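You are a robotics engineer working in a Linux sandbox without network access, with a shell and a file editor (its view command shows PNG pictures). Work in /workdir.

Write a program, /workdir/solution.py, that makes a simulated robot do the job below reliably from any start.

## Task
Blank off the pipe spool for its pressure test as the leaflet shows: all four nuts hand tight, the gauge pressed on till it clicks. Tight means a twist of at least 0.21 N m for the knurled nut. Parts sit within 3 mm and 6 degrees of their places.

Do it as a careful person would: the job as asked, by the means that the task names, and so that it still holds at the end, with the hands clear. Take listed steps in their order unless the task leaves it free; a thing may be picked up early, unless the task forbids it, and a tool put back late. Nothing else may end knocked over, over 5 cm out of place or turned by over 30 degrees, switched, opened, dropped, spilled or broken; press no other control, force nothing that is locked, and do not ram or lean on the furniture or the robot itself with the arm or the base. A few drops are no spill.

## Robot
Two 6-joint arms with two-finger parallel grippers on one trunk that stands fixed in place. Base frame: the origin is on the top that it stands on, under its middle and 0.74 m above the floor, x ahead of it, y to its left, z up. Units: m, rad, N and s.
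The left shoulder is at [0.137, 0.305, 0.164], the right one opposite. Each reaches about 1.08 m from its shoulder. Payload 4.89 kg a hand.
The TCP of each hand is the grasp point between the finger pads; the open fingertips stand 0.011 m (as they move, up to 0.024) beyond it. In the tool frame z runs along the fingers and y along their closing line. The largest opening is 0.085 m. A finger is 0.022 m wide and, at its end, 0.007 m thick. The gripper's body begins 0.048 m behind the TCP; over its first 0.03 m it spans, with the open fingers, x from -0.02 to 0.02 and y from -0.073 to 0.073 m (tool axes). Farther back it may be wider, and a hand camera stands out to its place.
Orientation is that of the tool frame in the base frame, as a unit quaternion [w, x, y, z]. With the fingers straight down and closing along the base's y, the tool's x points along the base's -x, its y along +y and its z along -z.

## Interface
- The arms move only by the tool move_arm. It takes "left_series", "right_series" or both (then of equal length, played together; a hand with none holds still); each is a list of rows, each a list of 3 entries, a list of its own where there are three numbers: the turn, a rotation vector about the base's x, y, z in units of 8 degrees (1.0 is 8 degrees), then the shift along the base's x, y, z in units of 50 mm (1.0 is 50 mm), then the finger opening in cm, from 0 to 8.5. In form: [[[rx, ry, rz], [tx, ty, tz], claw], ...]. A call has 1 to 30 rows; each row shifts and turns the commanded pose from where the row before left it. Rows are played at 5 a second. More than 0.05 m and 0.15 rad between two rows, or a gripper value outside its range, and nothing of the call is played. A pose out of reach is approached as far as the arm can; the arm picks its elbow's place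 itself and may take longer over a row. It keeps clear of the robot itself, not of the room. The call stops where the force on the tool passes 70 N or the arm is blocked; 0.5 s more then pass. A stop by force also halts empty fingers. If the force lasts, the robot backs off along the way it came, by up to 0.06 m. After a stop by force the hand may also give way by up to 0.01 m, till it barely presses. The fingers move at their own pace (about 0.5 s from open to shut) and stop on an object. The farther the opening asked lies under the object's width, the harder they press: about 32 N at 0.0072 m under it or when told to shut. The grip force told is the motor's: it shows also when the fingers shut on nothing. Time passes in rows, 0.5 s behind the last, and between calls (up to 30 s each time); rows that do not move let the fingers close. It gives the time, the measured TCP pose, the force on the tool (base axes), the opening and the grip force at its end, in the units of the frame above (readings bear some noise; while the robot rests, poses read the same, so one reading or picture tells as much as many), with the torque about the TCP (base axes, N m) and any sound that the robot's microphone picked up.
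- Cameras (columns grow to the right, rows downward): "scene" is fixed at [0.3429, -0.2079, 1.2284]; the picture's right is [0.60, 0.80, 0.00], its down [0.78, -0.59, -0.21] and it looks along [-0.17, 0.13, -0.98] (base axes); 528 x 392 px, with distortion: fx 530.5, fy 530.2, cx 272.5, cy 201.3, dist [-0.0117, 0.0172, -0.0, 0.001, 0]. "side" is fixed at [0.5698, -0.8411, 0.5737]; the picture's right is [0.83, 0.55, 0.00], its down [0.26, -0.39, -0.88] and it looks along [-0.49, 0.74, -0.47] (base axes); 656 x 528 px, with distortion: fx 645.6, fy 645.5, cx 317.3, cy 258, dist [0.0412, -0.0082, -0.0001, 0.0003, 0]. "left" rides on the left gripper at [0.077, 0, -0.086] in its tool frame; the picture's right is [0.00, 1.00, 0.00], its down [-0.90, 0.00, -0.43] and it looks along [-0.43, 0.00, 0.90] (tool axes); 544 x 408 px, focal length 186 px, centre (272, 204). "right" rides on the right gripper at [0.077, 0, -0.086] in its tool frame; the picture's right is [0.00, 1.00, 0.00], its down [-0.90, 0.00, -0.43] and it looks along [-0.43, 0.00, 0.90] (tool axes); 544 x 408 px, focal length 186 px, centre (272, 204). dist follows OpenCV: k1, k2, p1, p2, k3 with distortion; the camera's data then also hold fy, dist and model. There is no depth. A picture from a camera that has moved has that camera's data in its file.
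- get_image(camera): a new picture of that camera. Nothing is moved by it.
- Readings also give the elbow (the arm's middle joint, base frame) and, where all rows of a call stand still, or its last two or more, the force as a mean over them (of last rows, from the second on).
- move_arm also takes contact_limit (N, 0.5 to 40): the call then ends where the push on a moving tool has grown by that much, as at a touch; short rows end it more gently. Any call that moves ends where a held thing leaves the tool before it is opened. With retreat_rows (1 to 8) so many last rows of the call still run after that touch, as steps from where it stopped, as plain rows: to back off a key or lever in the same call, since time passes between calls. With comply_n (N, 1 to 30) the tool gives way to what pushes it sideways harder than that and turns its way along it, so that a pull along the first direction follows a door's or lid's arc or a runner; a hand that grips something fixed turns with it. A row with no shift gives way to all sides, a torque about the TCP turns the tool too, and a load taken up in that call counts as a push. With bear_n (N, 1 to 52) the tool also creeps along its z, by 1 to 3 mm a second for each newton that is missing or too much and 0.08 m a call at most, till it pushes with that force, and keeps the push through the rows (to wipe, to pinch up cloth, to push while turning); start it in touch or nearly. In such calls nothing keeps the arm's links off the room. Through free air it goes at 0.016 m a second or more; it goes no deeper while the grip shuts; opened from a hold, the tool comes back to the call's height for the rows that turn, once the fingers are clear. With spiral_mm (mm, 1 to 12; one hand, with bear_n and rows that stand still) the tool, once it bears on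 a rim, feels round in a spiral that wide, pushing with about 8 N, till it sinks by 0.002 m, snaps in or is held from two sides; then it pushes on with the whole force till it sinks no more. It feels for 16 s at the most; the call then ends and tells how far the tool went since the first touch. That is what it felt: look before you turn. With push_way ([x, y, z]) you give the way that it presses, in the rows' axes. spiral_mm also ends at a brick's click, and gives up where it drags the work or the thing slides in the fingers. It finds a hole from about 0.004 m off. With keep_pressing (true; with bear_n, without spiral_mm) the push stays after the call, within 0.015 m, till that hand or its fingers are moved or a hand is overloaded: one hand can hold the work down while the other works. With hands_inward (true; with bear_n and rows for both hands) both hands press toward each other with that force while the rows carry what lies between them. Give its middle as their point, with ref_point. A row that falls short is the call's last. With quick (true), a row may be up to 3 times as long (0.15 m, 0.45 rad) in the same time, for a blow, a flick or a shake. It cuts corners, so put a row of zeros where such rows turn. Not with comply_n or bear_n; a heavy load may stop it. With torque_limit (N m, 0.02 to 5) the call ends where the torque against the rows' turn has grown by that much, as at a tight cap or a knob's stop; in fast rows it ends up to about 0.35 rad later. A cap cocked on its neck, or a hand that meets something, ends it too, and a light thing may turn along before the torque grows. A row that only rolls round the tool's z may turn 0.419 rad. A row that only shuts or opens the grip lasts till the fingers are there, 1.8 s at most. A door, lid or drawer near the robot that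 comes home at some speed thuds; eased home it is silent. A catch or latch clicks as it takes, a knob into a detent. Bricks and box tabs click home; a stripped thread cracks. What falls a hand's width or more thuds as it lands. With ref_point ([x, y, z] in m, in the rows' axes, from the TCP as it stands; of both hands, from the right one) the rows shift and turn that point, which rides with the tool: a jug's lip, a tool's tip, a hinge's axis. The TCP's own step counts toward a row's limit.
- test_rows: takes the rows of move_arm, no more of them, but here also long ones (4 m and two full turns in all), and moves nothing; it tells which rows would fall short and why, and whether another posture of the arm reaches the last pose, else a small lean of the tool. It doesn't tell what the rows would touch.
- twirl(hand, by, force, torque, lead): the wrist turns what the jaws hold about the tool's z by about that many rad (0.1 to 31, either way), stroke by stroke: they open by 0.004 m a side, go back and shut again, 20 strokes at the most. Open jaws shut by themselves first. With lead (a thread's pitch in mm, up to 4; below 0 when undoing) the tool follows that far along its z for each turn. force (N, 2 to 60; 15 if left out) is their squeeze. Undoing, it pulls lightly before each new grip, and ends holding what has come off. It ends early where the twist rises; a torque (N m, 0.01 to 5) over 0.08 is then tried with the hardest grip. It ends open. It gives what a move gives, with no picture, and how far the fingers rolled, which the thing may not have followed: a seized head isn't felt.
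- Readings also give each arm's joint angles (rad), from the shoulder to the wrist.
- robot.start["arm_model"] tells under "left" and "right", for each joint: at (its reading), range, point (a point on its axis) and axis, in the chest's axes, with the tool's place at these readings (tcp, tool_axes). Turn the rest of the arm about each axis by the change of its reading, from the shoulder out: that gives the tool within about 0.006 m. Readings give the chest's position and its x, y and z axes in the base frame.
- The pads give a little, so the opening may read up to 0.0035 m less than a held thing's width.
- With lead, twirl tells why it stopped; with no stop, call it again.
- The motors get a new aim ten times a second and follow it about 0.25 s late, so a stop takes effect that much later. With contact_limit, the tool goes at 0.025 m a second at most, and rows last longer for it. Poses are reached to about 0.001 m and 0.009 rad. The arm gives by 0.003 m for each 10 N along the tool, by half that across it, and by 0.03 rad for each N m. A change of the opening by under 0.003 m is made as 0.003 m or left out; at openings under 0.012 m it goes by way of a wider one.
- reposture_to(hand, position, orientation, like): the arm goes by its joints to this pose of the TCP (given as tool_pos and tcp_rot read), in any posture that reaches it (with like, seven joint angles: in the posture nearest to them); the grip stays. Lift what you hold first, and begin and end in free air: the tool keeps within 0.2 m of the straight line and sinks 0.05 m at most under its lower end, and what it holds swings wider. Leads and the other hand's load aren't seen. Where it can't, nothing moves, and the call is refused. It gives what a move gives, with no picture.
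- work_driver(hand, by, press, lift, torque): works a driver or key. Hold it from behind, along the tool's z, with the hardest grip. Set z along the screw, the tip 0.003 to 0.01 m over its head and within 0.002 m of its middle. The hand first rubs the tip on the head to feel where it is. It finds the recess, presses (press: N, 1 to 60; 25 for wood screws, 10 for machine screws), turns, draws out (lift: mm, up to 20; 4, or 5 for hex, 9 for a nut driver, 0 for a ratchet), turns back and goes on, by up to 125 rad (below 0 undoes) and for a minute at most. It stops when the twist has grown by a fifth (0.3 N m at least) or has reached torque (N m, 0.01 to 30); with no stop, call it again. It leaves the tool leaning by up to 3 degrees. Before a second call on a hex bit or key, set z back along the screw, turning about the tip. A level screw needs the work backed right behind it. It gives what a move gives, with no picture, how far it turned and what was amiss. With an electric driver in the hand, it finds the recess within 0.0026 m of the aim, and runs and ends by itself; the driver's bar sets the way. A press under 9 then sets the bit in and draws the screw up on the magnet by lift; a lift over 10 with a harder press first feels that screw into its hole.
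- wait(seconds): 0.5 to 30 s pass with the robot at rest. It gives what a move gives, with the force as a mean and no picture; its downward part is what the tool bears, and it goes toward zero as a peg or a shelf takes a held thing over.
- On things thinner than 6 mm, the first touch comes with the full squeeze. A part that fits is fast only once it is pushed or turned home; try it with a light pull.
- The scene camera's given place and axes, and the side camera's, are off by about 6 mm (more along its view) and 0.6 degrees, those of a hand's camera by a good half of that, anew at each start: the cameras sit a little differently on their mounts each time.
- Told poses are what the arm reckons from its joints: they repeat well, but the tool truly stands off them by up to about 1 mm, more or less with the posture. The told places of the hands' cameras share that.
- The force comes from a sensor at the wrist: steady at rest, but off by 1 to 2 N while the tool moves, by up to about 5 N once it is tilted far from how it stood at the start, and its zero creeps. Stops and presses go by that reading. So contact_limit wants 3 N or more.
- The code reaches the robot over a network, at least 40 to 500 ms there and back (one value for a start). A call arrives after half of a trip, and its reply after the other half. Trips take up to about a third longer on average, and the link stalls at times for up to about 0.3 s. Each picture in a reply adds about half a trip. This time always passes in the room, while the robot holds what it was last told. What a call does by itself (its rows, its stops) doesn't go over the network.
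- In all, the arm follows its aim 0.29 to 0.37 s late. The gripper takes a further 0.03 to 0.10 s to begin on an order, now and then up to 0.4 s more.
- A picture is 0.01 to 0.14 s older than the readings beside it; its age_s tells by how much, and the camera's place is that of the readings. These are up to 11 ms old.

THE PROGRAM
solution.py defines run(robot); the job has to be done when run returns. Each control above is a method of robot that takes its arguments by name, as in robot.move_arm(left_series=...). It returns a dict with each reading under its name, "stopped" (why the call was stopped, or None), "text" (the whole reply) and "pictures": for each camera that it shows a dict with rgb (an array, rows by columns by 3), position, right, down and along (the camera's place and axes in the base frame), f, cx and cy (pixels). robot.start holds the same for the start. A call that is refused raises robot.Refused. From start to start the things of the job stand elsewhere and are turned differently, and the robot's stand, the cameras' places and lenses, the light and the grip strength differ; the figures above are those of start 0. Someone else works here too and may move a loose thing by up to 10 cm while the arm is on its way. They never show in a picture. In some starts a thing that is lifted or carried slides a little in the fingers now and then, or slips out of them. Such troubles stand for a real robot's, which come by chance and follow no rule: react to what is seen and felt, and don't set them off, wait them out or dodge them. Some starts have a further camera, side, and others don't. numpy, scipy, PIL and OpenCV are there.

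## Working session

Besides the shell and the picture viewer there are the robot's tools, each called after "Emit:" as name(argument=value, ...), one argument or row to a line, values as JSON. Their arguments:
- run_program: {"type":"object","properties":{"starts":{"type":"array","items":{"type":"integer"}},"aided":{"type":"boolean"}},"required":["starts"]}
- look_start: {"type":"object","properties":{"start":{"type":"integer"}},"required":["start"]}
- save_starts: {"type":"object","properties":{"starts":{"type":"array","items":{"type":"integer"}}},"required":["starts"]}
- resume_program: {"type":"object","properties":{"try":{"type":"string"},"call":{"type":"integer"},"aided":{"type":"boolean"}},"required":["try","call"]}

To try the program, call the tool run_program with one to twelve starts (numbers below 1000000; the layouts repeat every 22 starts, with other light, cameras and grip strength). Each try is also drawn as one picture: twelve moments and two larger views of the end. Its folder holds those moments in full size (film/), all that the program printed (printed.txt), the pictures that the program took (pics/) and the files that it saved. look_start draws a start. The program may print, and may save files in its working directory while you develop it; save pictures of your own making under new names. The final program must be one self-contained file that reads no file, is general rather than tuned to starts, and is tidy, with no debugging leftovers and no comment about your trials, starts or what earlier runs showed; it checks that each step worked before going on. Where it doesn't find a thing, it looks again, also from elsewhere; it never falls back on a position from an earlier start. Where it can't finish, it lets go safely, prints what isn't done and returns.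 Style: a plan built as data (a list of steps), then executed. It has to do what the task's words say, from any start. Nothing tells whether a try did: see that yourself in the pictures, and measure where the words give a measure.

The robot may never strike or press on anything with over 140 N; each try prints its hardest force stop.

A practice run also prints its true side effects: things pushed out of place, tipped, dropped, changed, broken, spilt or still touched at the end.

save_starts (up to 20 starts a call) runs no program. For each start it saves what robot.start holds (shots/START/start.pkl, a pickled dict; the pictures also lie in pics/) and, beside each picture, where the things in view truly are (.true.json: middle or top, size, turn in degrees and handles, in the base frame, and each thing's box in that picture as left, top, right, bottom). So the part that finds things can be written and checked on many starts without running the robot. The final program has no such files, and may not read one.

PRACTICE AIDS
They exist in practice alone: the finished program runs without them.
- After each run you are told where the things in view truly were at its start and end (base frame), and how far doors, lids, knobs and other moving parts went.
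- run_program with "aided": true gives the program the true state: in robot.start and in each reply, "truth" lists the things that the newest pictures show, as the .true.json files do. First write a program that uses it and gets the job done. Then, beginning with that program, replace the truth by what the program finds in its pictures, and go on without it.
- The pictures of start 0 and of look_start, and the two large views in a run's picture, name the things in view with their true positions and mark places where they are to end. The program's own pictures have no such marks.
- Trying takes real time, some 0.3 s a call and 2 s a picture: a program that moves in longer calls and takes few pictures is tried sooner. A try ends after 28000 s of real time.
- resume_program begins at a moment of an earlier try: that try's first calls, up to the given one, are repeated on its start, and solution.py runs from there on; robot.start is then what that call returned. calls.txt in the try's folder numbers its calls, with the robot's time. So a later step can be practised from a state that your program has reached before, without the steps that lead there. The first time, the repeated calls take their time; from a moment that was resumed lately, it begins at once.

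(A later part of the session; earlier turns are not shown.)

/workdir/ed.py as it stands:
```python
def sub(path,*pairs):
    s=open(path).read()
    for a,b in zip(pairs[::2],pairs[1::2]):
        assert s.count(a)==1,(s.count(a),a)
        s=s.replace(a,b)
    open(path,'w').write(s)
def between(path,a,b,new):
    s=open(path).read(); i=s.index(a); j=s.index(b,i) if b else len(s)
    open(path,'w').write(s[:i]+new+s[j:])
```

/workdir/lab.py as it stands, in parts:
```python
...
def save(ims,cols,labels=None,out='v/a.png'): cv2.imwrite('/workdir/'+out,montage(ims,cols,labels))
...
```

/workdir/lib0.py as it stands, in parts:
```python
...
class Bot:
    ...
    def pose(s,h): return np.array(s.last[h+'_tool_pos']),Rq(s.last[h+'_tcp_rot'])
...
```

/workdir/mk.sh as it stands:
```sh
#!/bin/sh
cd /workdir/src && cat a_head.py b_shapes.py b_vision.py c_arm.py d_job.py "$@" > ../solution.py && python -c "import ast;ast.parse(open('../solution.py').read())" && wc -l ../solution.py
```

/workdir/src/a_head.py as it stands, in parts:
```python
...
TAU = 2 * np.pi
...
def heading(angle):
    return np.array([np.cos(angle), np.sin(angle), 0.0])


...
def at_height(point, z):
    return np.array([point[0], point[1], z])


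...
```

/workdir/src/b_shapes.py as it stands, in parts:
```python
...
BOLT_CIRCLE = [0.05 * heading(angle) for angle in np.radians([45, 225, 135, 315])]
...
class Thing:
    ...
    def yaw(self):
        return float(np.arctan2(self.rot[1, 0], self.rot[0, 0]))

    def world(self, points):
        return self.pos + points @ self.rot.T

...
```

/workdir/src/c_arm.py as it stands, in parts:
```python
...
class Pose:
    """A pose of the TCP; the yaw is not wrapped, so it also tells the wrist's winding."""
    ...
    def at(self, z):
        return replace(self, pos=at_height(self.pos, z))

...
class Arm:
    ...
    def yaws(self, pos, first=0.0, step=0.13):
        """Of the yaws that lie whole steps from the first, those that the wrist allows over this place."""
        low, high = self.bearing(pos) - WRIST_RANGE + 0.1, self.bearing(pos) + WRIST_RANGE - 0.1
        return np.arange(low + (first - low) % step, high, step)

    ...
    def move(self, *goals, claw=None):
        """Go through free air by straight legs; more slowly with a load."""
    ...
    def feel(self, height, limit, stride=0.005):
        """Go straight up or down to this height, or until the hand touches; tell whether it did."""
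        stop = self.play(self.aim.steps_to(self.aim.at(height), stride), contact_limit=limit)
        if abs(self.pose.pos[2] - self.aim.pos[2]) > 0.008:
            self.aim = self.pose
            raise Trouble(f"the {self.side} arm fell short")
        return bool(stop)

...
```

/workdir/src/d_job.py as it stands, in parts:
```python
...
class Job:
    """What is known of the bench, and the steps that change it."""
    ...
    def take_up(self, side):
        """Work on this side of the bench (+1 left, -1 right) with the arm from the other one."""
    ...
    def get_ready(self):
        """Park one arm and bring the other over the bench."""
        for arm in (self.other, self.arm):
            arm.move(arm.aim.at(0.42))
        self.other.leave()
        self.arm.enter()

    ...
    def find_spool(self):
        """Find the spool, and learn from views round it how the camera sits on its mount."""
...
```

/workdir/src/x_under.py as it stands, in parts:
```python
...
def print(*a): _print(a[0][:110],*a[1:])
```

```bash
cd /workdir && for s in 0 1 2 3 5 7 8 12; do echo "== $s"; grep "PLANTED\|fished\|close \|dragged\|!!" runs/047_start$s/say.txt | grep -v "close gasket\|close cover\|t0 y-\?0 s0...) err.*tilt 0" | sed 's/Trouble//; s/@ \[.put_on., .fetch., .pick.,\?//' | cut -c1-150; done
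```

```text
== 0
 106/ 144 !! ('the left arm was held up: stopped in row 6 (left hand): the held thing left the tool; the commanded pose is now the measured one')  'li
 331/ 373   PLANTED washer 0.0551 [ 0.1611 -0.1153  0.038 ] y-0.90 l60
 416/ 448   close washer(0.1525 -0.0947 0.0127 t3 y0 s0.54) err [ 1.5 -0.7 -0.3] true tilt 0 yaw 63.0
 437/ 459   fished 1.0s [ 0.0371 -0.0254  0.    ]
 557/ 545   PLANTED nut 0.0595 [ 0.1672 -0.1031  0.0385] y-0.75 l60
 708/ 801   close nut(0.2175 -0.1322 0.0084 t176 y-180 s0.26) 
 746/ 839 !! ('the left arm was held up: stopped in row 18 (left hand): the held thing left the tool; the commanded pose is now the measured one') @ [
1034/1181   PLANTED washer 0.0646 [ 0.1511 -0.0171  0.0385] y0.90 l60
1098/1276   fished 1.2s [0.0254 0.0652 0.    ]
1354/1613   PLANTED nut 0.0642 [ 0.1746 -0.0826  0.0429] y-0.45 l45
1496/1866   close nut(0.2103 -0.0997 0.0085 t177 y-180 s0.24) err [ 1.5 -0.9  1.5] true tilt 180 yaw 70.0
1508/1874 !! ('the hand met something on its way down to the nut') ] [ 0.213  -0.1133  0.032 ] y-1.40 l65
1801/2239   PLANTED washer 0.0533 [ 0.1389 -0.0232  0.0388] y0.60 l60
1843/2284 !! ('the washer is not where it was')  'close_up'] [ 0.1725 -0.056   0.1654] y1.30 l0
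2166/2625   close nut(0.2106 -0.0995 0.0086 t177 y-180 s0.23) err [ 1.8 -0.7  1.6] true tilt 180 yaw 70.0
2383/2882   close nut(0.2207 -0.3058 0.0152 t90 y-94 s0.21) err [1.  0.2 0.2] true tilt 90 yaw -4.0
2586/3126   close nut(0.2204 -0.1400 0.0151 t90 y-94 s0.22) err [0.7 0.  0.1] true tilt 90 yaw -4.0
2846/3420   PLANTED nut 0.0515 [ 0.1561 -0.0535  0.0429] y0.45 l45
2991/3599   close nut(0.1590 -0.0513 0.0261 t91 y-148 s0.20) err [ 0.7 -0.8  1.1] true tilt 90 yaw 120.0
3016/3621   fished 2.1s [0.0163 0.0419 0.    ]
3038/3647   close nut(0.1792 -0.0153 0.0230 t64 y116 s0.10) err [ 3.1 -1.3  3.8] true tilt 101 yaw 121.0
3038/3647 !! ('there is no room for the hand')  'choose'] [0.1699 0.05   0.1013] y-3.07 l-0
3068/3676 !! ('the nut is not where it was')  'close_up'] [ 0.1712 -0.1234  0.1378] y-2.87 l0
3254/3859 !! ('the nut is not where it was')  'close_up'] [0.1912 0.0442 0.0973] y-0.21 l0
3446/4009 !! ('the nut is not where it was')  'close_up'] [0.1676 0.044  0.0916] y-2.91 l-0
== 1
 320/ 359   PLANTED washer 0.0662 [0.1911 0.1483 0.0404] y0.60 l45
 444/ 478   close washer(0.1730 0.1380 0.0126 t2 y0 s0.59) err [-1.   1.  -0.4] true tilt 0 yaw -130.0
 469/ 493   fished 1.3s [0.0254 0.0652 0.    ]
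 625/ 608   PLANTED nut 0.0536 [0.1911 0.0287 0.0391] y-0.90 l60
 902/ 965   PLANTED washer 0.0601 [0.0886 0.1195 0.0398] y-3.30 l45
 963/1027 !! ('the washer is not where it was')  'close_up'] [0.01   0.0981 0.0966] y-0.67 l0
1094/1173   close washer(0.1036 0.1184 0.0123 t4 y0 s0.61) err [-0.4  0.4 -0.7] true tilt 0 yaw -154.0
1115/1188   fished 1.0s [-0.0332  0.0304  0.    ]
1133/1208   close washer(0.0701 0.1480 0.0080 t22 y180 s0.72) err [0.1 1.  1. ] true tilt 20 yaw -147.0
1422/1572   PLANTED nut 0.0561 [0.0869 0.1016 0.0434] y-3.45 l45
1582/1856   close nut(0.1896 0.0342 0.0259 t90 y-54 s0.25) err [-0.4  1.3  0.9] true tilt 90 yaw -141.0
1607/1872   fished 1.0s [ 0.0243 -0.0379  0.    ]
1651/1921   close nut(0.2373 -0.0349 0.0085 t176 y-180 s0.22) err [-0.5  0.9  1.5] true tilt 180 yaw -180.0
1651/1921 !! ('there is no room for the hand')  'choose'] [0.2484 0.0241 0.0823] y2.95 l-0
1689/1955   close nut(0.0507 0.1306 0.0089 t177 y180 s0.24) err [-0.1  0.8  1.9] true tilt 180 yaw 78.0
1750/2016   close nut(0.2375 -0.0347 0.0071 t180 y180 s0.22) err [-0.5  1.3  0.1] true tilt 180 yaw -180.0
1766/2034   dragged 3.0s [0.0036 0.005  0.    ]
1791/2066   close nut(0.2397 -0.0335 0.0071 t180 y180 s0.22) err [-0.3  0.5  0.1] true tilt 180 yaw -180.0
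1821/2114 !! ('the right arm was held up: it fell short') @ ['put_on', 'fetch', 'put_aside', 'travel', 'move'] [0.1373 0.2864 0.2053] y0.51 l59
1822/2115 !! ('the right arm was held up: it fell short') @ ['recover', 'move'] [0.1378 0.2845 0.2145] y0.50 l59
1863/2166   close nut(0.0947 0.2438 0.0150 t90 y-132 s0.17) err [ 0.2  0.1 -0. ] true tilt 90 yaw 119.0
2034/2304   PLANTED washer 0.0611 [0.0751 0.106  0.0379] y-3.45 l60
2041/2308 !! ("the left arm was held up: stopped in row 3 (left hand): the arm was blocked (arm near the robot's body); the commanded pose is now the 
2306/2510   close nut(0.1203 0.2787 0.0150 t90 y-130 s0.18) err [ 0.7  1.1 -0. ] true tilt 90 yaw 118.0
2388/2574   PLANTED nut 0.0663 [0.1004 0.1383 0.0447] y2.70 l45
== 2
 262/ 305   PLANTED washer 0.053 [ 0.1656 -0.0142  0.0397] y1.35 l45
 325/ 373   fished 0.8s [0.0076 0.0443 0.    ]
 342/ 392   close washer(0.1654 0.0141 0.0080 t22 y89 s0.54) err [0.4 0.1 0. ] true tilt 20 yaw -150.0
 425/ 447   PLANTED nut 0.0606 [ 0.2081 -0.0398  0.0436] y0.60 l45
 486/ 542   close nut(0.2093 -0.0336 0.0230 t90 y40 s0.09) err [-0.2 -0.8 -2. ] true tilt 90 yaw -65.0
 506/ 555   fished 1.3s [-0.0013  0.045   0.    ]
 544/ 600   close nut(0.2110 0.0432 0.0159 t88 y-0 s0.24) err [0.  1.2 0.7] true tilt 90 yaw 91.0
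 650/ 696   PLANTED washer 0.0541 [ 0.2146 -0.1046  0.0377] y-0.75 l60
 739/ 761   fished 0.5s [0.045 0.    0.   ]
 866/ 858   PLANTED nut 0.0568 [ 0.1998 -0.0335  0.0386] y0.75 l60
1000/1027   PLANTED washer 0.0535 [ 0.2149 -0.1004  0.0425] y-0.30 l45
1216/1263   PLANTED nut 0.0634 [ 0.2205 -0.1038  0.0387] y-0.75 l60
1366/1533   close nut(0.2729 -0.1314 0.0071 t180 y180 s0.28) err [ 0.9 -0.4  0.1] true tilt 180 yaw 93.0
1432/1600 !! ('the nut is not where it was')  'close_up'] [ 0.2029 -0.3143  0.1226] y-3.00 l0
1617/1892   close nut(0.1842 -0.1771 0.0149 t90 y-0 s0.16) err [ 0.2 -0.1 -0.1] true tilt 90 yaw 89.0
1631/1901 !! ('the hand met something on its way down to the nut') ] [ 0.1924 -0.1777  0.0697] y-3.14 l-30
1821/2166   close nut(0.2059 -0.0411 0.0256 t91 y-119 s0.22) err [-0.7 -0.3  0.7] true tilt 90 yaw -34.0
1845/2188   fished 2.1s [0.0163 0.0419 0.    ]
1882/2230   close nut(0.2382 0.0235 0.0071 t180 y-180 s0.31) err [0.2 0.5 0.1] true tilt 180 yaw -50.0
1936/2295 !! ('the nut is not where it was')  'close_up'] [ 0.2353 -0.0869  0.1767] y-2.31 l-0
2154/2533   close nut(0.2665 -0.2625 0.0157 t89 y-103 s0.17) err [0.7 0.5 0.6] true tilt 90 yaw 176.0
2173/2551   dragged 3.9s [-0.0521  0.0207  0.    ]
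2216/2598   close nut(0.2421 -0.2535 0.0160 t70 y-124 s0.16) err [0.7 0.9 0.3] true tilt 69 yaw -144.0
== 3
 277/ 303   PLANTED washer 0.0672 [ 0.2183 -0.126   0.0393] y-0.60 l45
 382/ 407   close washer(0.2024 -0.1150 0.0131 t3 y0 s0.65) err [-0.6 -0.   0.1] true tilt 0 yaw 55.0
 403/ 419   fished 1.2s [ 0.0119 -0.069   0.    ]
 528/ 506   PLANTED nut 0.0656 [ 0.2229 -0.1028  0.043 ] y-0.75 l45
 626/ 676   close nut(0.2554 -0.0993 0.0071 t180 y-180 s0.26) 
 640/ 687 !! ('the hand met something on its way down to the nut') ] [ 0.2535 -0.1129  0.0526] y-1.75 l65
 744/ 825   close nut(0.1513 0.1628 0.0249 t0 y-0 s0.40) 
 790/ 860   close washer(0.2052 0.1521 0.0161 t22 y179 s0.48) 
 813/ 877   PLANTED washer 0.0602 [ 0.1936 -0.0181  0.0387] y1.35 l60
 843/ 909   close washer(0.1869 -0.0392 0.0105 t0 y-0 s0.61) 
 863/ 922   fished 1.1s [0.0119 0.069  0.    ]
 880/ 938   close washer(0.1988 0.0289 0.0024 t0 y-0 s0.74) 
 924/ 982   close nut(0.1645 0.2217 0.0249 t0 y0 s0.43) 
 948/1000   PLANTED nut 0.0503 [ 0.1639 -0.0185  0.0386] y1.35 l60
1008/1126   close nut(0.1604 -0.0280 0.0210 t25 y134 s0.17) 
1029/1140   fished 1.1s [0.0254 0.0652 0.    ]
1048/1166   close nut(0.1886 0.0412 0.0150 t90 y66 s0.17) 
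1059/1171 !! ('the hand met something on its way down to the nut') ] [0.195  0.0531 0.0371] y1.10 l65
1126/1315   close nut(0.1895 0.0406 0.0150 t90 y69 s0.19) 
1139/1321 !! ('the hand met something on its way down to the nut') ] [0.1954 0.0529 0.0366] y1.14 l65
1211/1482   close nut(0.1133 0.2549 0.0249 t0 y0 s0.46) 
1258/1520   close washer(0.2273 0.2111 0.0205 t0 y0 s0.70) 
1280/1536   PLANTED washer 0.0619 [ 0.2061 -0.0318  0.0389] y0.30 l45
1321/1577   close washer(0.2004 0.2705 0.0104 t0 y-0 s0.71) 
1408/1676   close nut(0.2547 -0.0994 0.0071 t180 y180 s0.27) 
1466/1760 !! ('the nut is not where it was') @ ['plant', 'fetch', 'pick', 'close_up'] [ 0.1793 -0.2919  0.1209] y-3.00 l0
1646/2063   close nut(0.1622 -0.1751 0.0150 t90 y8 s0.28) err [-0.7  0.3  0. ] true tilt 90 yaw 98.0
1670/2092   dragged 4.5s [-0.0006 -0.0543  0.    ]
1706/2129   close nut(0.1655 -0.1984 0.0150 t90 y2 s0.20) err [-0.5  0.4 -0. ] true tilt 90 yaw -86.0
== 5
 283/ 297   PLANTED washer 0.0617 [0.078  0.105  0.0399] y-3.45 l45
 505/ 488   PLANTED nut 0.06 [0.078  0.1038 0.0385] y-3.45 l60
 511/ 491 !! ("the left arm was held up: stopped in row 3 (left hand): the arm was blocked (arm near the robot's body); the commanded pose is now the 
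 664/ 750   close nut(0.0467 0.1105 0.0071 t180 y-180 s0.27) err [-0.3 -0.5  0.1] true tilt 180 yaw -108.0
 724/ 822   close nut(0.0995 0.2609 0.0071 t180 y-180 s0.28) err [-0.5 -0.1  0.1] true tilt 180 yaw -117.0
 774/ 871   close nut(0.0996 0.2397 0.0151 t90 y-129 s0.25) err [-0.1  0.2  0.1] true tilt 90 yaw -61.0
1048/1134   PLANTED washer 0.0596 [0.1955 0.0234 0.0408] y-0.90 l45
1160/1284 !! ('the washer is not where it was')  'close_up'] [0.1841 0.0363 0.1295] y-1.31 l-0
1425/1525   PLANTED nut 0.0599 [0.1946 0.1381 0.0389] y0.90 l60
1574/1802   close nut(0.1884 0.1302 0.0254 t5 y-0 s0.12) err [-1.7 -1.3 -4.6] true tilt 90 yaw -41.0
1595/1816   fished 1.2s [0.0076 0.0443 0.    ]
1616/1844   close nut(0.1970 0.1799 0.0151 t90 y65 s0.21) err [-1.4 -1.5  0.1] true tilt 90 yaw -28.0
1851/2095   fished 0.4s [ 0.0243 -0.0379  0.    ]
1870/2114   close washer(0.2079 -0.0137 0.0080 t22 y-91 s0.52) err [-0.1  0.3  0. ] true tilt 21 yaw -101.0
1870/2114 !! ('there is no room for the hand') @ ['plant', 'fetch', 'pick', 'choose'] [0.207  0.0009 0.0854] y2.21 l-0
2013/2246   close washer(0.2075 -0.0137 0.0082 t22 y-92 s0.50) err [-0.5  0.3  0.2] true tilt 21 yaw -101.0
2032/2261   dragged 2.6s [-0.0236 -0.0111  0.    ]
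2155/2351 !! ('the fingers did not get the nut') @ ['plant', 'fetch', 'pick'] [ 0.1467 -0.2232  0.0398] y0.91 l0
== 7
 284/ 333   PLANTED washer 0.0526 [ 0.1421 -0.0278  0.041 ] y0.90 l45
 359/ 412   fished 1.0s [0.0378 0.0589 0.    ]
 458/ 489   PLANTED nut 0.0515 [ 0.1523 -0.1151  0.0447] y-0.60 l45
 716/ 819   PLANTED washer 0.0532 [ 0.1199 -0.0146  0.0386] y0.90 l60
 765/ 881 !! ('the washer is not where it was')  'close_up'] [0.1547 0.016  0.0858] y1.79 l0
 812/ 918 !! ('the right arm was held up: stopped in row 10 (right hand): the held thing left the tool; the commanded pose is now the measured one') @
1045/1311 !! ('the nut is not where it was') @ ['plant', 'fetch', 'pick', 'close_up'] [ 0.1502 -0.122   0.138 ] y-0.60 l-0
1183/1428   PLANTED washer 0.0514 [ 0.1627 -0.0496  0.0391] y0.45 l60
1263/1529 !! ('the washer is not where it was')  'close_up'] [ 0.1914 -0.0947  0.1253] y-2.06 l0
1451/1711   fished 1.0s [0.0378 0.0589 0.    ]
1478/1741 !! ('the hand met something on its way down to the washer') ] [0.1435 0.0228 0.0517] y-1.95 l-0
1651/1937 !! ('the hand met something on its way down to the washer') ] [0.1434 0.0225 0.0522] y-1.30 l0
1822/2134 !! ('the hand met something on its way down to the washer') ] [0.1435 0.0235 0.0517] y-1.95 l-0
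== 8
 277/ 289   PLANTED washer 0.0664 [0.2146 0.1302 0.0381] y1.05 l60
 329/ 350 !! ('the washer is not where it was')  'close_up'] [0.0073 0.1016 0.0957] y-0.65 l0
 474/ 469   fished 0.6s [0.0119 0.069  0.    ]
 618/ 569   PLANTED nut 0.065 [0.1518 0.0034 0.0386] y-1.95 l60
 876/ 924   PLANTED washer 0.0503 [0.1428 0.0096 0.0419] y-1.65 l45
 920/ 976   close washer(0.1431 0.0250 0.0210 t45 y-91 s0.52) err [-0.9  1.  -2. ] true tilt 50 yaw 141.0
 941/ 989   fished 0.6s [-0.0013 -0.045   0.    ]
1036/1141 !! ('the nut is not where it was') @ ['plant', 'fetch', 'pick', 'close_up'] [ 0.1721 -0.0205  0.1376] y0.18 l0
1174/1371   PLANTED washer 0.0562 [0.1926 0.1354 0.0408] y0.90 l45
1286/1522   close washer(0.1798 0.1236 0.0123 t4 y-0 s0.52) err [-0.2  0.6 -0.7] true tilt 0 yaw -99.0
1308/1535   fished 1.4s [0.0254 0.0652 0.    ]
1444/1644   PLANTED nut 0.0567 [0.186  0.138  0.0392] y0.60 l60
1598/1930 !! ('the nut is not where it was')  'close_up'] [ 0.1486 -0.0199  0.1381] y2.90 l-0
1790/2216   close nut(0.1814 0.1367 0.0244 t93 y-150 s0.23) err [-1.7 -0.1 -0.4] true tilt 90 yaw -54.0
1812/2231   fished 1.1s [0.0076 0.0443 0.    ]
1827/2246   close nut(0.1899 0.1812 0.0150 t90 y53 s0.22) err [-1.1  0.2  0. ] true tilt 90 yaw -51.0
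2038/2477 !! ('the nut is not where it was')  'close_up'] [0.1206 0.2167 0.092 ] y2.74 l-0
2433/2892   close nut(0.1195 0.2402 0.0168 t0 y-1 s0.35) err [-0.5  0.2 -0.2] true tilt 0 yaw 158.0
== 12
 318/ 312   PLANTED washer 0.0645 [0.2089 0.03   0.0411] y-0.30 l45
 368/ 383 !! ('the washer is not where it was')  'close_up'] [0.209  0.095  0.1654] y-0.33 l0
 476/ 458   PLANTED nut 0.0628 [0.2024 0.03   0.044 ] y-1.20 l45
 755/ 784   PLANTED washer 0.0589 [0.0818 0.1032 0.0413] y-3.45 l45
1174/1287   PLANTED nut 0.0543 [0.1768 0.1406 0.0386] y0.75 l60
1331/1536   close nut(0.1736 0.1271 0.0222 t23 y-90 s0.15) err [-1.5 -1.  -7.4] true tilt 90 yaw 134.0
1356/1550   fished 1.1s [0.0254 0.0652 0.    ]
1375/1572   close nut(0.2006 0.1980 0.0150 t90 y56 s0.21) err [-1.4 -1.  -0. ] true tilt 90 yaw 142.0
1637/1914   close nut(0.1192 -0.1204 0.0231 t90 y173 s0.19) err [0.2 0.  0.1] true tilt 90 yaw -98.0
1649/1922 !! ('the left arm was held up: stopped in row 5 (left hand): the held thing left the tool; the commanded pose is now the measured one')  'li
1724/2086   close nut(0.0850 -0.1606 0.0210 t155 y-46 s0.11) err [ 0.5 -1.2 -1.4] true tilt 136 yaw 8.0
2092/2458 !! ('there is no room for the hand') @ ['plant', 'fetch', 'pick', 'fish_out', 'choose'] [ 0.1447 -0.0043  0.125 ] y2.34 l0
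2243/2578 !! ('the washer is not where it was')  'close_up'] [ 0.1603 -0.0102  0.1351] y2.79 l0
2541/2852 !! ('the washer is not where it was')  'close_up'] [0.2066 0.0567 0.1352] y1.57 l-0
2834/3138 !! ('the washer is not where it was')  'close_up'] [0.2138 0.0393 0.1631] y0.96 l0
3121/3420 !! ('the washer is not where it was')  'close_up'] [0.0968 0.2094 0.0911] y-0.01 l-0
```

```bash
cd /workdir && grep -h "near the robot" runs/047_start{1,5}/say.txt | cut -c1-400; grep -B7 "met something" runs/047_start3/say.txt | grep "feel\|close\|met" | cut -c1-200; grep -B4 "met something" runs/047_start7/say.txt | head -5| cut -c1-200; awk '$2>636 && $2<642' runs/047_start3/calls.txt; awk '$2>1474 && $2<1480' runs/047_start7/calls.txt
cat > t_v.py <<'E'
from lab import *
ims=[]
for run,t in (('047_start7',1470),('047_start3',626),('047_start3',1048),('047_start0',1496)):
    C=[float(l.split()[1]) for l in open(f'runs/{run}/calls.txt') if 'get_image' in l]
    fs=[f for f in glob.glob(f'runs/{run}/pics/*.png') if not f.split('/')[-1].startswith('000_')]; fs.sort(key=lambda f:int(f.split('/')[-1].split('_')[0]))
    i=max(k for k,c in enumerate(C) if c<=t+1)
    ims+=[cv2.imread(fs[i-1])[:330],cv2.imread(fs[i])[:330]]
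save(ims,2)
E
python t_v.py
```

```text
2041/2308 !! Trouble("the left arm was held up: stopped in row 3 (left hand): the arm was blocked (arm near the robot's body); the commanded pose is now the measured one") @ ['put_on', 'fetch', 'pick', 'find', 'find', 'survey', 'look_from', 'go_to', 'travel', 'move'] [0.0231 0.1232 0.2996] y-3.45 l60
 511/ 491 !! Trouble("the left arm was held up: stopped in row 3 (left hand): the arm was blocked (arm near the robot's body); the commanded pose is now the measured one") @ ['put_on', 'fetch', 'pick', 'find', 'find', 'survey', 'look_from', 'go_to', 'travel', 'move'] [0.0282 0.1208 0.3005] y-3.45 l60
 626/ 676   close nut(0.2554 -0.0993 0.0071 t180 y-180 s0.26) 
 640/ 687   feel 0.0149 True [ 0.2535 -0.1129  0.0526] y-1.75 l65 [-1.6 -1.9 -1.3]
 640/ 687 !! Trouble('the hand met something on its way down to the nut') @ ['put_on', 'fetch', 'pick'] [ 0.2535 -0.1129  0.0526] y-1.75 l65
1027/1139   feel 0.0146 True [0.1904 0.0476 0.0248] y1.20 l60 [ 2.5 -4.4 -2.3]
1048/1166   close nut(0.1886 0.0412 0.0150 t90 y66 s0.17) 
1059/1171   feel 0.0299 True [0.195  0.0531 0.0371] y1.10 l65 [ 4.8 -0.9 -3.7]
1059/1171 !! Trouble('the hand met something on its way down to the nut') @ ['put_on', 'fetch', 'pick'] [0.195  0.0531 0.0371] y1.10 l65
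1126/1315   close nut(0.1895 0.0406 0.0150 t90 y69 s0.19) 
1139/1321   feel 0.0299 True [0.1954 0.0529 0.0366] y1.14 l65 [ 4.4 -0.6 -3.7]
1139/1321 !! Trouble('the hand met something on its way down to the nut') @ ['put_on', 'fetch', 'pick'] [0.1954 0.0529 0.0366] y1.14 l65
1451/1711   fished 1.0s [0.0378 0.0589 0.    ]
1471/1736   scan #110 2.1s washer(0.1432 0.0231 0.0026 t0 y0 s0.66)
1471/1736   close washer(0.1432 0.0231 0.0026 t0 y0 s0.66) err [ 0.2  0.1 -0.4] true tilt 0 yaw -65.0
1478/1741   feel 0.02 True [0.1435 0.0228 0.0517] y-1.95 l-0 [1.6 0.8 0.1]
1478/1741 !! Trouble('the hand met something on its way down to the washer') @ ['put_on', 'fetch', 'pick'] [0.1435 0.0228 0.0517] y-1.95 l-0
340 636.4 s move_arm
341 637.3 s move_arm
342 638.3 s move_arm
343 640.1 s move_arm
344 641.2 s move_arm
751 1475.1 s move_arm
752 1476.1 s move_arm
753 1477.7 s move_arm
754 1478.9 s move_arm
```

View /workdir/v/a.png

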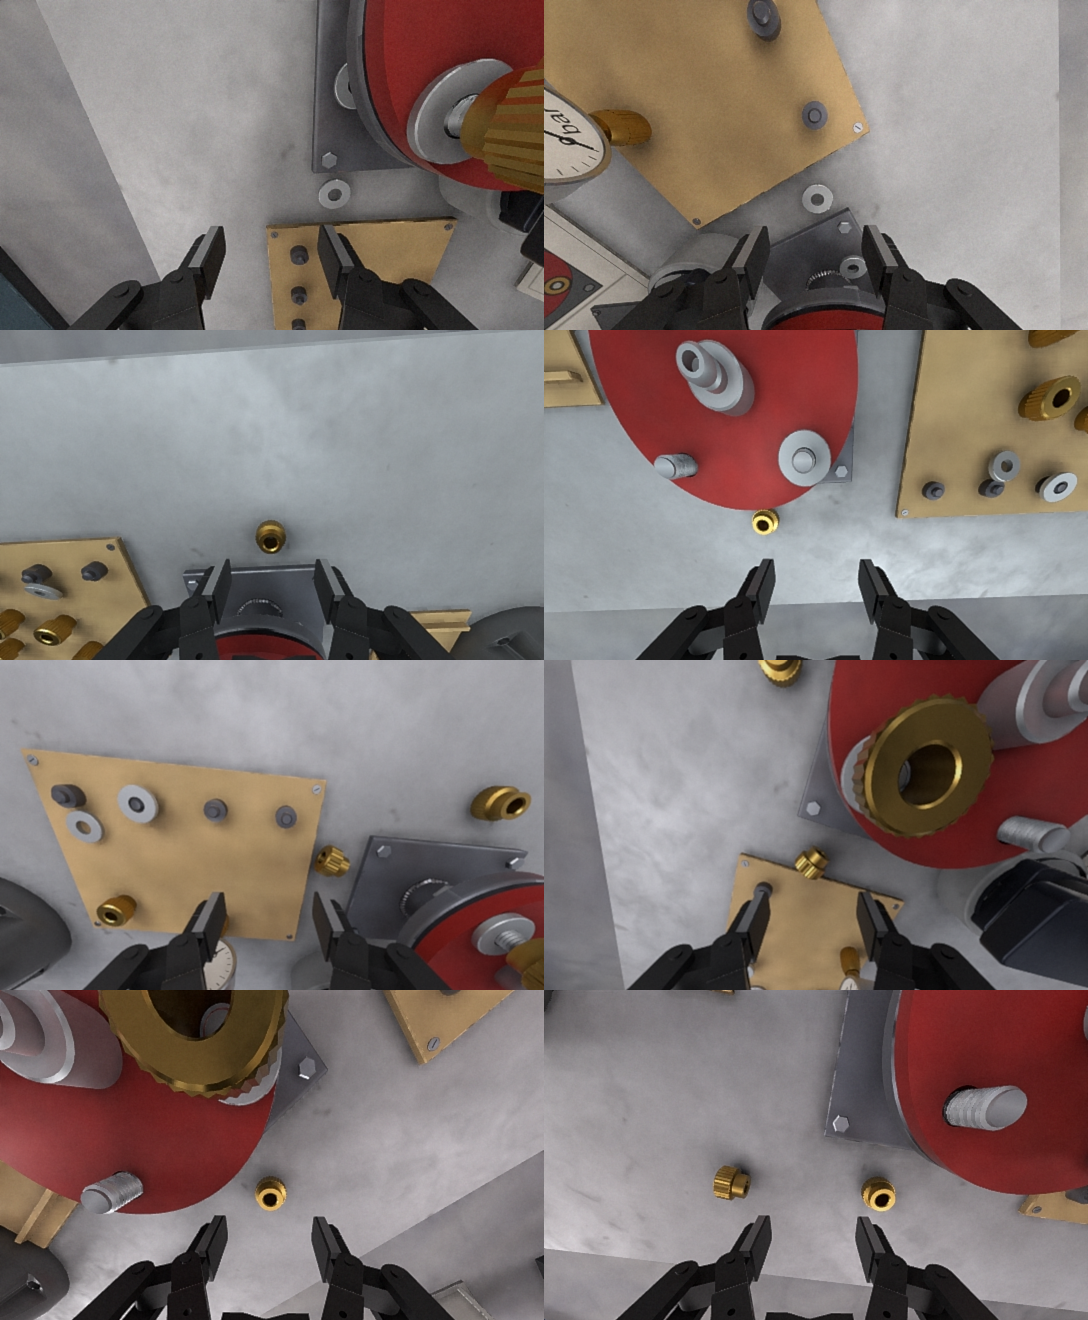

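```bash
cd /workdir && cat > src/x_tmp.py <<'E'

def run(robot):
    job=Job(robot); job.get_ready(); job.find_spool(); arm=job.arm
    stud=max((arm.spool.world(b) for b in BOLT_CIRCLE),key=lambda p:p[0]-np.sign(arm.spool.pos[1])*p[1]); out=np.arctan2(*(stud-arm.spool.pos)[1::-1])
    for phi,ds_ in ((0,(0.042,0.048,0.054,0.06)),(0.4,(0.048,0.054,0.06,0.066)),(-0.4,(0.054,0.06))):
        for d in ds_:
            pos=at_height(stud+d*heading(out),0.07); yaw=arm.yaws(pos,out+np.pi+phi,TAU)
            if not len(yaw): print('no yaw'); continue
            p=Pose(pos,yaw[0])
            if abs(p.yaw-arm.aim.yaw)>0.01: arm.move(arm.aim.at(0.2),p.at(0.2),claw=0.042)
            arm.move(p,claw=0.042); r=arm.feel(0.024,4.0)
            print(phi,d,r,np.round(arm.pose.pos,4),arm.force,arm.torque,[l[:90] for l in arm.text.split('\n') if 'stop' in l]); arm.move(p)
    arm.move(arm.aim.at(0.3))
E
./mk.sh x_tmp.py
```

```text
1685 ../solution.py
```

Emit:
run_program(
  starts=[7],
  aided=true,
)

```text
start 7: the program ran to its end; ended at 115 s after 65 calls; force stops 0; side effects: none; picture: runs/048_start7/film.png
truly, at the start (base frame, m): fibre gasket middle [0.035, -0.297, 0.018], turned 93.0 degrees; test cover middle [0.205, -0.217, 0.023], turned 104.0 degrees; thick washer middle [0.177, 0.087, 0.021], turned 90.0 degrees; thick washer middle [0.177, 0.149, 0.021], turned 90.0 degrees; thick washer middle [0.152, 0.211, 0.011], turned 88.0 degrees; thick washer middle [0.177, 0.273, 0.021], turned 90.0 degrees; knurled nut middle [0.106, 0.103, 0.02], turned 91.0 degrees; knurled nut middle [0.127, 0.162, 0.02], turned 79.0 degrees; knurled nut middle [0.057, 0.228, 0.02], turned 90.0 degrees; knurled nut middle [0.129, 0.259, 0.02],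 turned 88.0 degrees; pressure gauge middle [0.051, 0.15, 0.059], turned 90.0 degrees
truly, at the end (base frame, m): fibre gasket middle [0.035, -0.297, 0.018], turned 93.0 degrees; test cover middle [0.205, -0.217, 0.023], turned 104.0 degrees; thick washer middle [0.177, 0.087, 0.021], turned 90.0 degrees; thick washer middle [0.177, 0.149, 0.021], turned 90.0 degrees; thick washer middle [0.152, 0.211, 0.011], turned 88.0 degrees; thick washer middle [0.177, 0.273, 0.021], turned 90.0 degrees; knurled nut middle [0.106, 0.103, 0.02], turned 91.0 degrees; knurled nut middle [0.127, 0.162, 0.02], turned 79.0 degrees; knurled nut middle [0.057, 0.228, 0.02], turned 90.0 degrees; knurled nut middle [0.129, 0.259, 0.02], turned 88.0 degrees; pressure gauge middle [0.051, 0.15, 0.059], turned 90.0 degrees; leaflet middle [-0.18, -0.051, 0.133], turned 92.0 degrees
0 0.042 True [ 0.1654 -0.0153  0.0323] [-0.1 -0.4  1.8] [ 0.01 -0.04  0.02] ['stopped in row 10 (left hand): the force on the tool changed by as much as was asked; the ']
0 0.048 True [ 0.1697 -0.0112  0.0323] [ 0.7 -0.5  1.7] [0.08 0.11 0.02] ['stopped in row 10 (left hand): the force on the tool changed by as much as was asked; the ']
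0 0.054 True [ 0.1738 -0.0066  0.03  ] [0.2 0.5 1.3] [-0.08  0.04  0.02] ['stopped in row 10 (left hand): the force on the tool changed by as much as was asked; the ']
0 0.06 False [ 0.1777 -0.0028  0.0244] [ 0.2 -0.1  1. ] [0.01 0.03 0.01] []
0.4 0.048 True [ 0.1696 -0.011   0.0323] [ 0.8 -1.1  1.5] [0.13 0.12 0.01] ['stopped in row 10 (left hand): the force on the tool changed by as much as was asked; the ']
0.4 0.054 True [ 0.1744 -0.0071  0.0322] [ 1.1 -0.7  1.7] [0.06 0.15 0.02] ['stopped in row 10 (left hand): the force on the tool changed by as much as was asked; the ']
0.4 0.06 True [ 0.1785 -0.003   0.0322] [ 0.  -0.4  0.6] [ 0.   -0.02  0.02] ['stopped in row 10 (left hand): the force on the tool changed by as much as was asked; the ']
0.4 0.066 True [0.1831 0.0012 0.032 ] [ 0.2 -0.2  0.8] [ 0.   -0.03  0.01] ['stopped in row 10 (left hand): the force on the tool changed by as much as was asked; the ']
-0.4 0.054 True [ 0.1738 -0.0066  0.03  ] [-0.3 -0.3  0.4] [ 0.07 -0.06  0.  ] ['stopped in row 10 (left hand): the force on the tool changed by as much as was asked; the ']
-0.4 0.06 False [ 0.1782 -0.0026  0.0242] [ 0.2 -0.4  0.4] [0.06 0.03 0.03] []
```

```bash
cd /workdir && cat > src/x_tmp.py <<'E'

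def run(robot):
    job=Job(robot); job.get_ready(); job.find_spool()
    for rep in range(2):
      arm=job.arm
      stud=max((arm.spool.world(b) for b in BOLT_CIRCLE),key=lambda p:p[0]-np.sign(arm.spool.pos[1])*p[1]); out=np.arctan2(*(stud-arm.spool.pos)[1::-1])
      res=[]
      for phi in (-1.1,-0.8,-0.4,0,0.2,0.4,0.6,0.8,1.1):
        hit=[]
        for d in (0.054,0.06,0.066,0.072,0.08,0.088):
            pos=at_height(stud+d*heading(out),0.045); yaw=arm.yaws(pos,out+np.pi+phi,TAU)
            if not len(yaw): break
            p=Pose(pos,yaw[0])
            if abs(p.yaw-arm.aim.yaw)>0.01: arm.move(arm.aim.at(0.2),p.at(0.2),p.at(0.1),claw=0.03)
            else: arm.move(p)
            r=arm.feel(0.026,4.0); hit.append((d,round(float(arm.pose.pos[2]),3))); arm.move(arm.aim.at(max(0.045,arm.pose.pos[2]+0.01)))
            if not r: break
        print(arm.side,phi,*hit)
      arm.move(arm.aim.at(0.3))
      if rep==0: job.take_up(-arm.works_on)
E
./mk.sh x_tmp.py
```

```text
1692 ../solution.py
```

Emit:
run_program(
  starts=[7],
  aided=true,
)

```text
start 7: the program crashed; ended at 68 s after 36 calls; force stops 1, the hardest at 70 N; side effects: none; picture: runs/049_start7/film.png
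truly, at the start (base frame, m): fibre gasket middle [0.035, -0.297, 0.018], turned 93.0 degrees; test cover middle [0.205, -0.217, 0.023], turned 104.0 degrees; thick washer middle [0.177, 0.087, 0.021], turned 90.0 degrees; thick washer middle [0.177, 0.149, 0.021], turned 90.0 degrees; thick washer middle [0.152, 0.211, 0.011], turned 88.0 degrees; thick washer middle [0.177, 0.273, 0.021], turned 90.0 degrees; knurled nut middle [0.106, 0.103, 0.02], turned 91.0 degrees; knurled nut middle [0.127, 0.162, 0.02], turned 79.0 degrees; knurled nut middle [0.057, 0.228, 0.02], turned 90.0 degrees; knurled nut middle [0.129, 0.259, 0.02], turned 88.0 degrees; pressure gauge middle [0.051, 0.15, 0.059], turned 90.0 degrees
truly, at the end (base frame, m): fibre gasket middle [0.035, -0.297, 0.018], turned 93.0 degrees; test cover middle [0.205, -0.217, 0.023], turned 104.0 degrees; thick washer middle [0.177, 0.087, 0.021], turned 90.0 degrees; thick washer middle [0.177, 0.149, 0.021], turned 90.0 degrees; thick washer middle [0.152, 0.211, 0.011], turned 88.0 degrees; thick washer middle [0.177, 0.273, 0.021], turned 90.0 degrees; knurled nut middle [0.106, 0.103, 0.02], turned 91.0 degrees; knurled nut middle [0.127, 0.162, 0.02], turned 79.0 degrees; knurled nut middle [0.057, 0.228, 0.02], turned 90.0 degrees; knurled nut middle [0.129, 0.259, 0.02], turned 88.0 degrees; pressure gauge middle [0.051, 0.15, 0.059], turned 90.0 degrees; leaflet middle [-0.18, -0.051, 0.133], turned 92.0 degrees
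Traceback (most recent call last):
  File "solution.py", line 1687, in run
    else: arm.move(p)
          ~~~~~~~~^^^
  File "solution.py", line 802, in move
    raise Trouble(f"the {self.side} arm was held up: {stop or 'it fell short'}")
<run_path>.Trouble: the left arm was held up: stopped in row 1 (left hand): the force on the tool passed its limit at 70 N (the readings are from after the stop); the commanded pose is now the measured one
```

```bash
cd /workdir && python - <<'E'
from ed import *
sub('src/x_tmp.py','heading(out),0.045)','heading(out),0.075)','arm.move(arm.aim.at(max(0.045,arm.pose.pos[2]+0.01)))','arm.move(arm.aim.at(max(0.075,arm.pose.pos[2]+0.01)))','(-1.1,-0.8,-0.4,0,0.2,0.4,0.6,0.8,1.1)','(-0.8,-0.5,0,0.2,0.4,0.6,0.8)')
E
./mk.sh x_tmp.py
```

```text
1692 ../solution.py
```

Emit:
run_program(
  starts=[7],
  aided=true,
)

```text
start 7: the program ran to its end; ended at 327 s after 172 calls; force stops 0; side effects: none; picture: runs/050_start7/film.png
truly, at the start (base frame, m): fibre gasket middle [0.035, -0.297, 0.018], turned 93.0 degrees; test cover middle [0.205, -0.217, 0.023], turned 104.0 degrees; thick washer middle [0.177, 0.087, 0.021], turned 90.0 degrees; thick washer middle [0.177, 0.149, 0.021], turned 90.0 degrees; thick washer middle [0.152, 0.211, 0.011], turned 88.0 degrees; thick washer middle [0.177, 0.273, 0.021], turned 90.0 degrees; knurled nut middle [0.106, 0.103, 0.02], turned 91.0 degrees; knurled nut middle [0.127, 0.162, 0.02], turned 79.0 degrees; knurled nut middle [0.057, 0.228, 0.02], turned 90.0 degrees; knurled nut middle [0.129, 0.259, 0.02], turned 88.0 degrees; pressure gauge middle [0.051, 0.15, 0.059], turned 90.0 degrees
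truly, at the end (base frame, m): fibre gasket middle [0.035, -0.297, 0.018], turned 93.0 degrees; test cover middle [0.205, -0.217, 0.023], turned 104.0 degrees; thick washer middle [0.177, 0.087, 0.021], turned 90.0 degrees; thick washer middle [0.177, 0.149, 0.021], turned 90.0 degrees; thick washer middle [0.152, 0.211, 0.011], turned 88.0 degrees; thick washer middle [0.177, 0.273, 0.021], turned 90.0 degrees; knurled nut middle [0.106, 0.103, 0.02], turned 91.0 degrees; knurled nut middle [0.127, 0.162, 0.02], turned 79.0 degrees; knurled nut middle [0.057, 0.228, 0.02], turned 90.0 degrees; knurled nut middle [0.129, 0.259, 0.02], turned 88.0 degrees; pressure gauge middle [0.051, 0.15, 0.059], turned 90.0 degrees; leaflet middle [-0.18, -0.051, 0.133], turned 92.0 degrees
left -0.8 (0.054, 0.033) (0.06, 0.026)
left -0.5 (0.054, 0.026)
left 0 (0.054, 0.034) (0.06, 0.031) (0.066, 0.025)
left 0.2 (0.054, 0.034) (0.06, 0.034) (0.066, 0.026)
left 0.4 (0.054, 0.033) (0.06, 0.033) (0.066, 0.034) (0.072, 0.026)
left 0.6 (0.054, 0.033) (0.06, 0.034) (0.066, 0.033) (0.072, 0.034) (0.08, 0.026)
left 0.8 (0.054, 0.033) (0.06, 0.034) (0.066, 0.033) (0.072, 0.028) (0.08, 0.026)
right -0.8 (0.054, 0.034) (0.06, 0.026)
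right -0.5 (0.054, 0.027)
right 0
right 0.2
right 0.4
right 0.6 (0.054, 0.033) (0.06, 0.034) (0.066, 0.033) (0.072, 0.026)
right 0.8 (0.054, 0.034) (0.06, 0.034) (0.066, 0.034) (0.072, 0.028) (0.08, 0.026)
```

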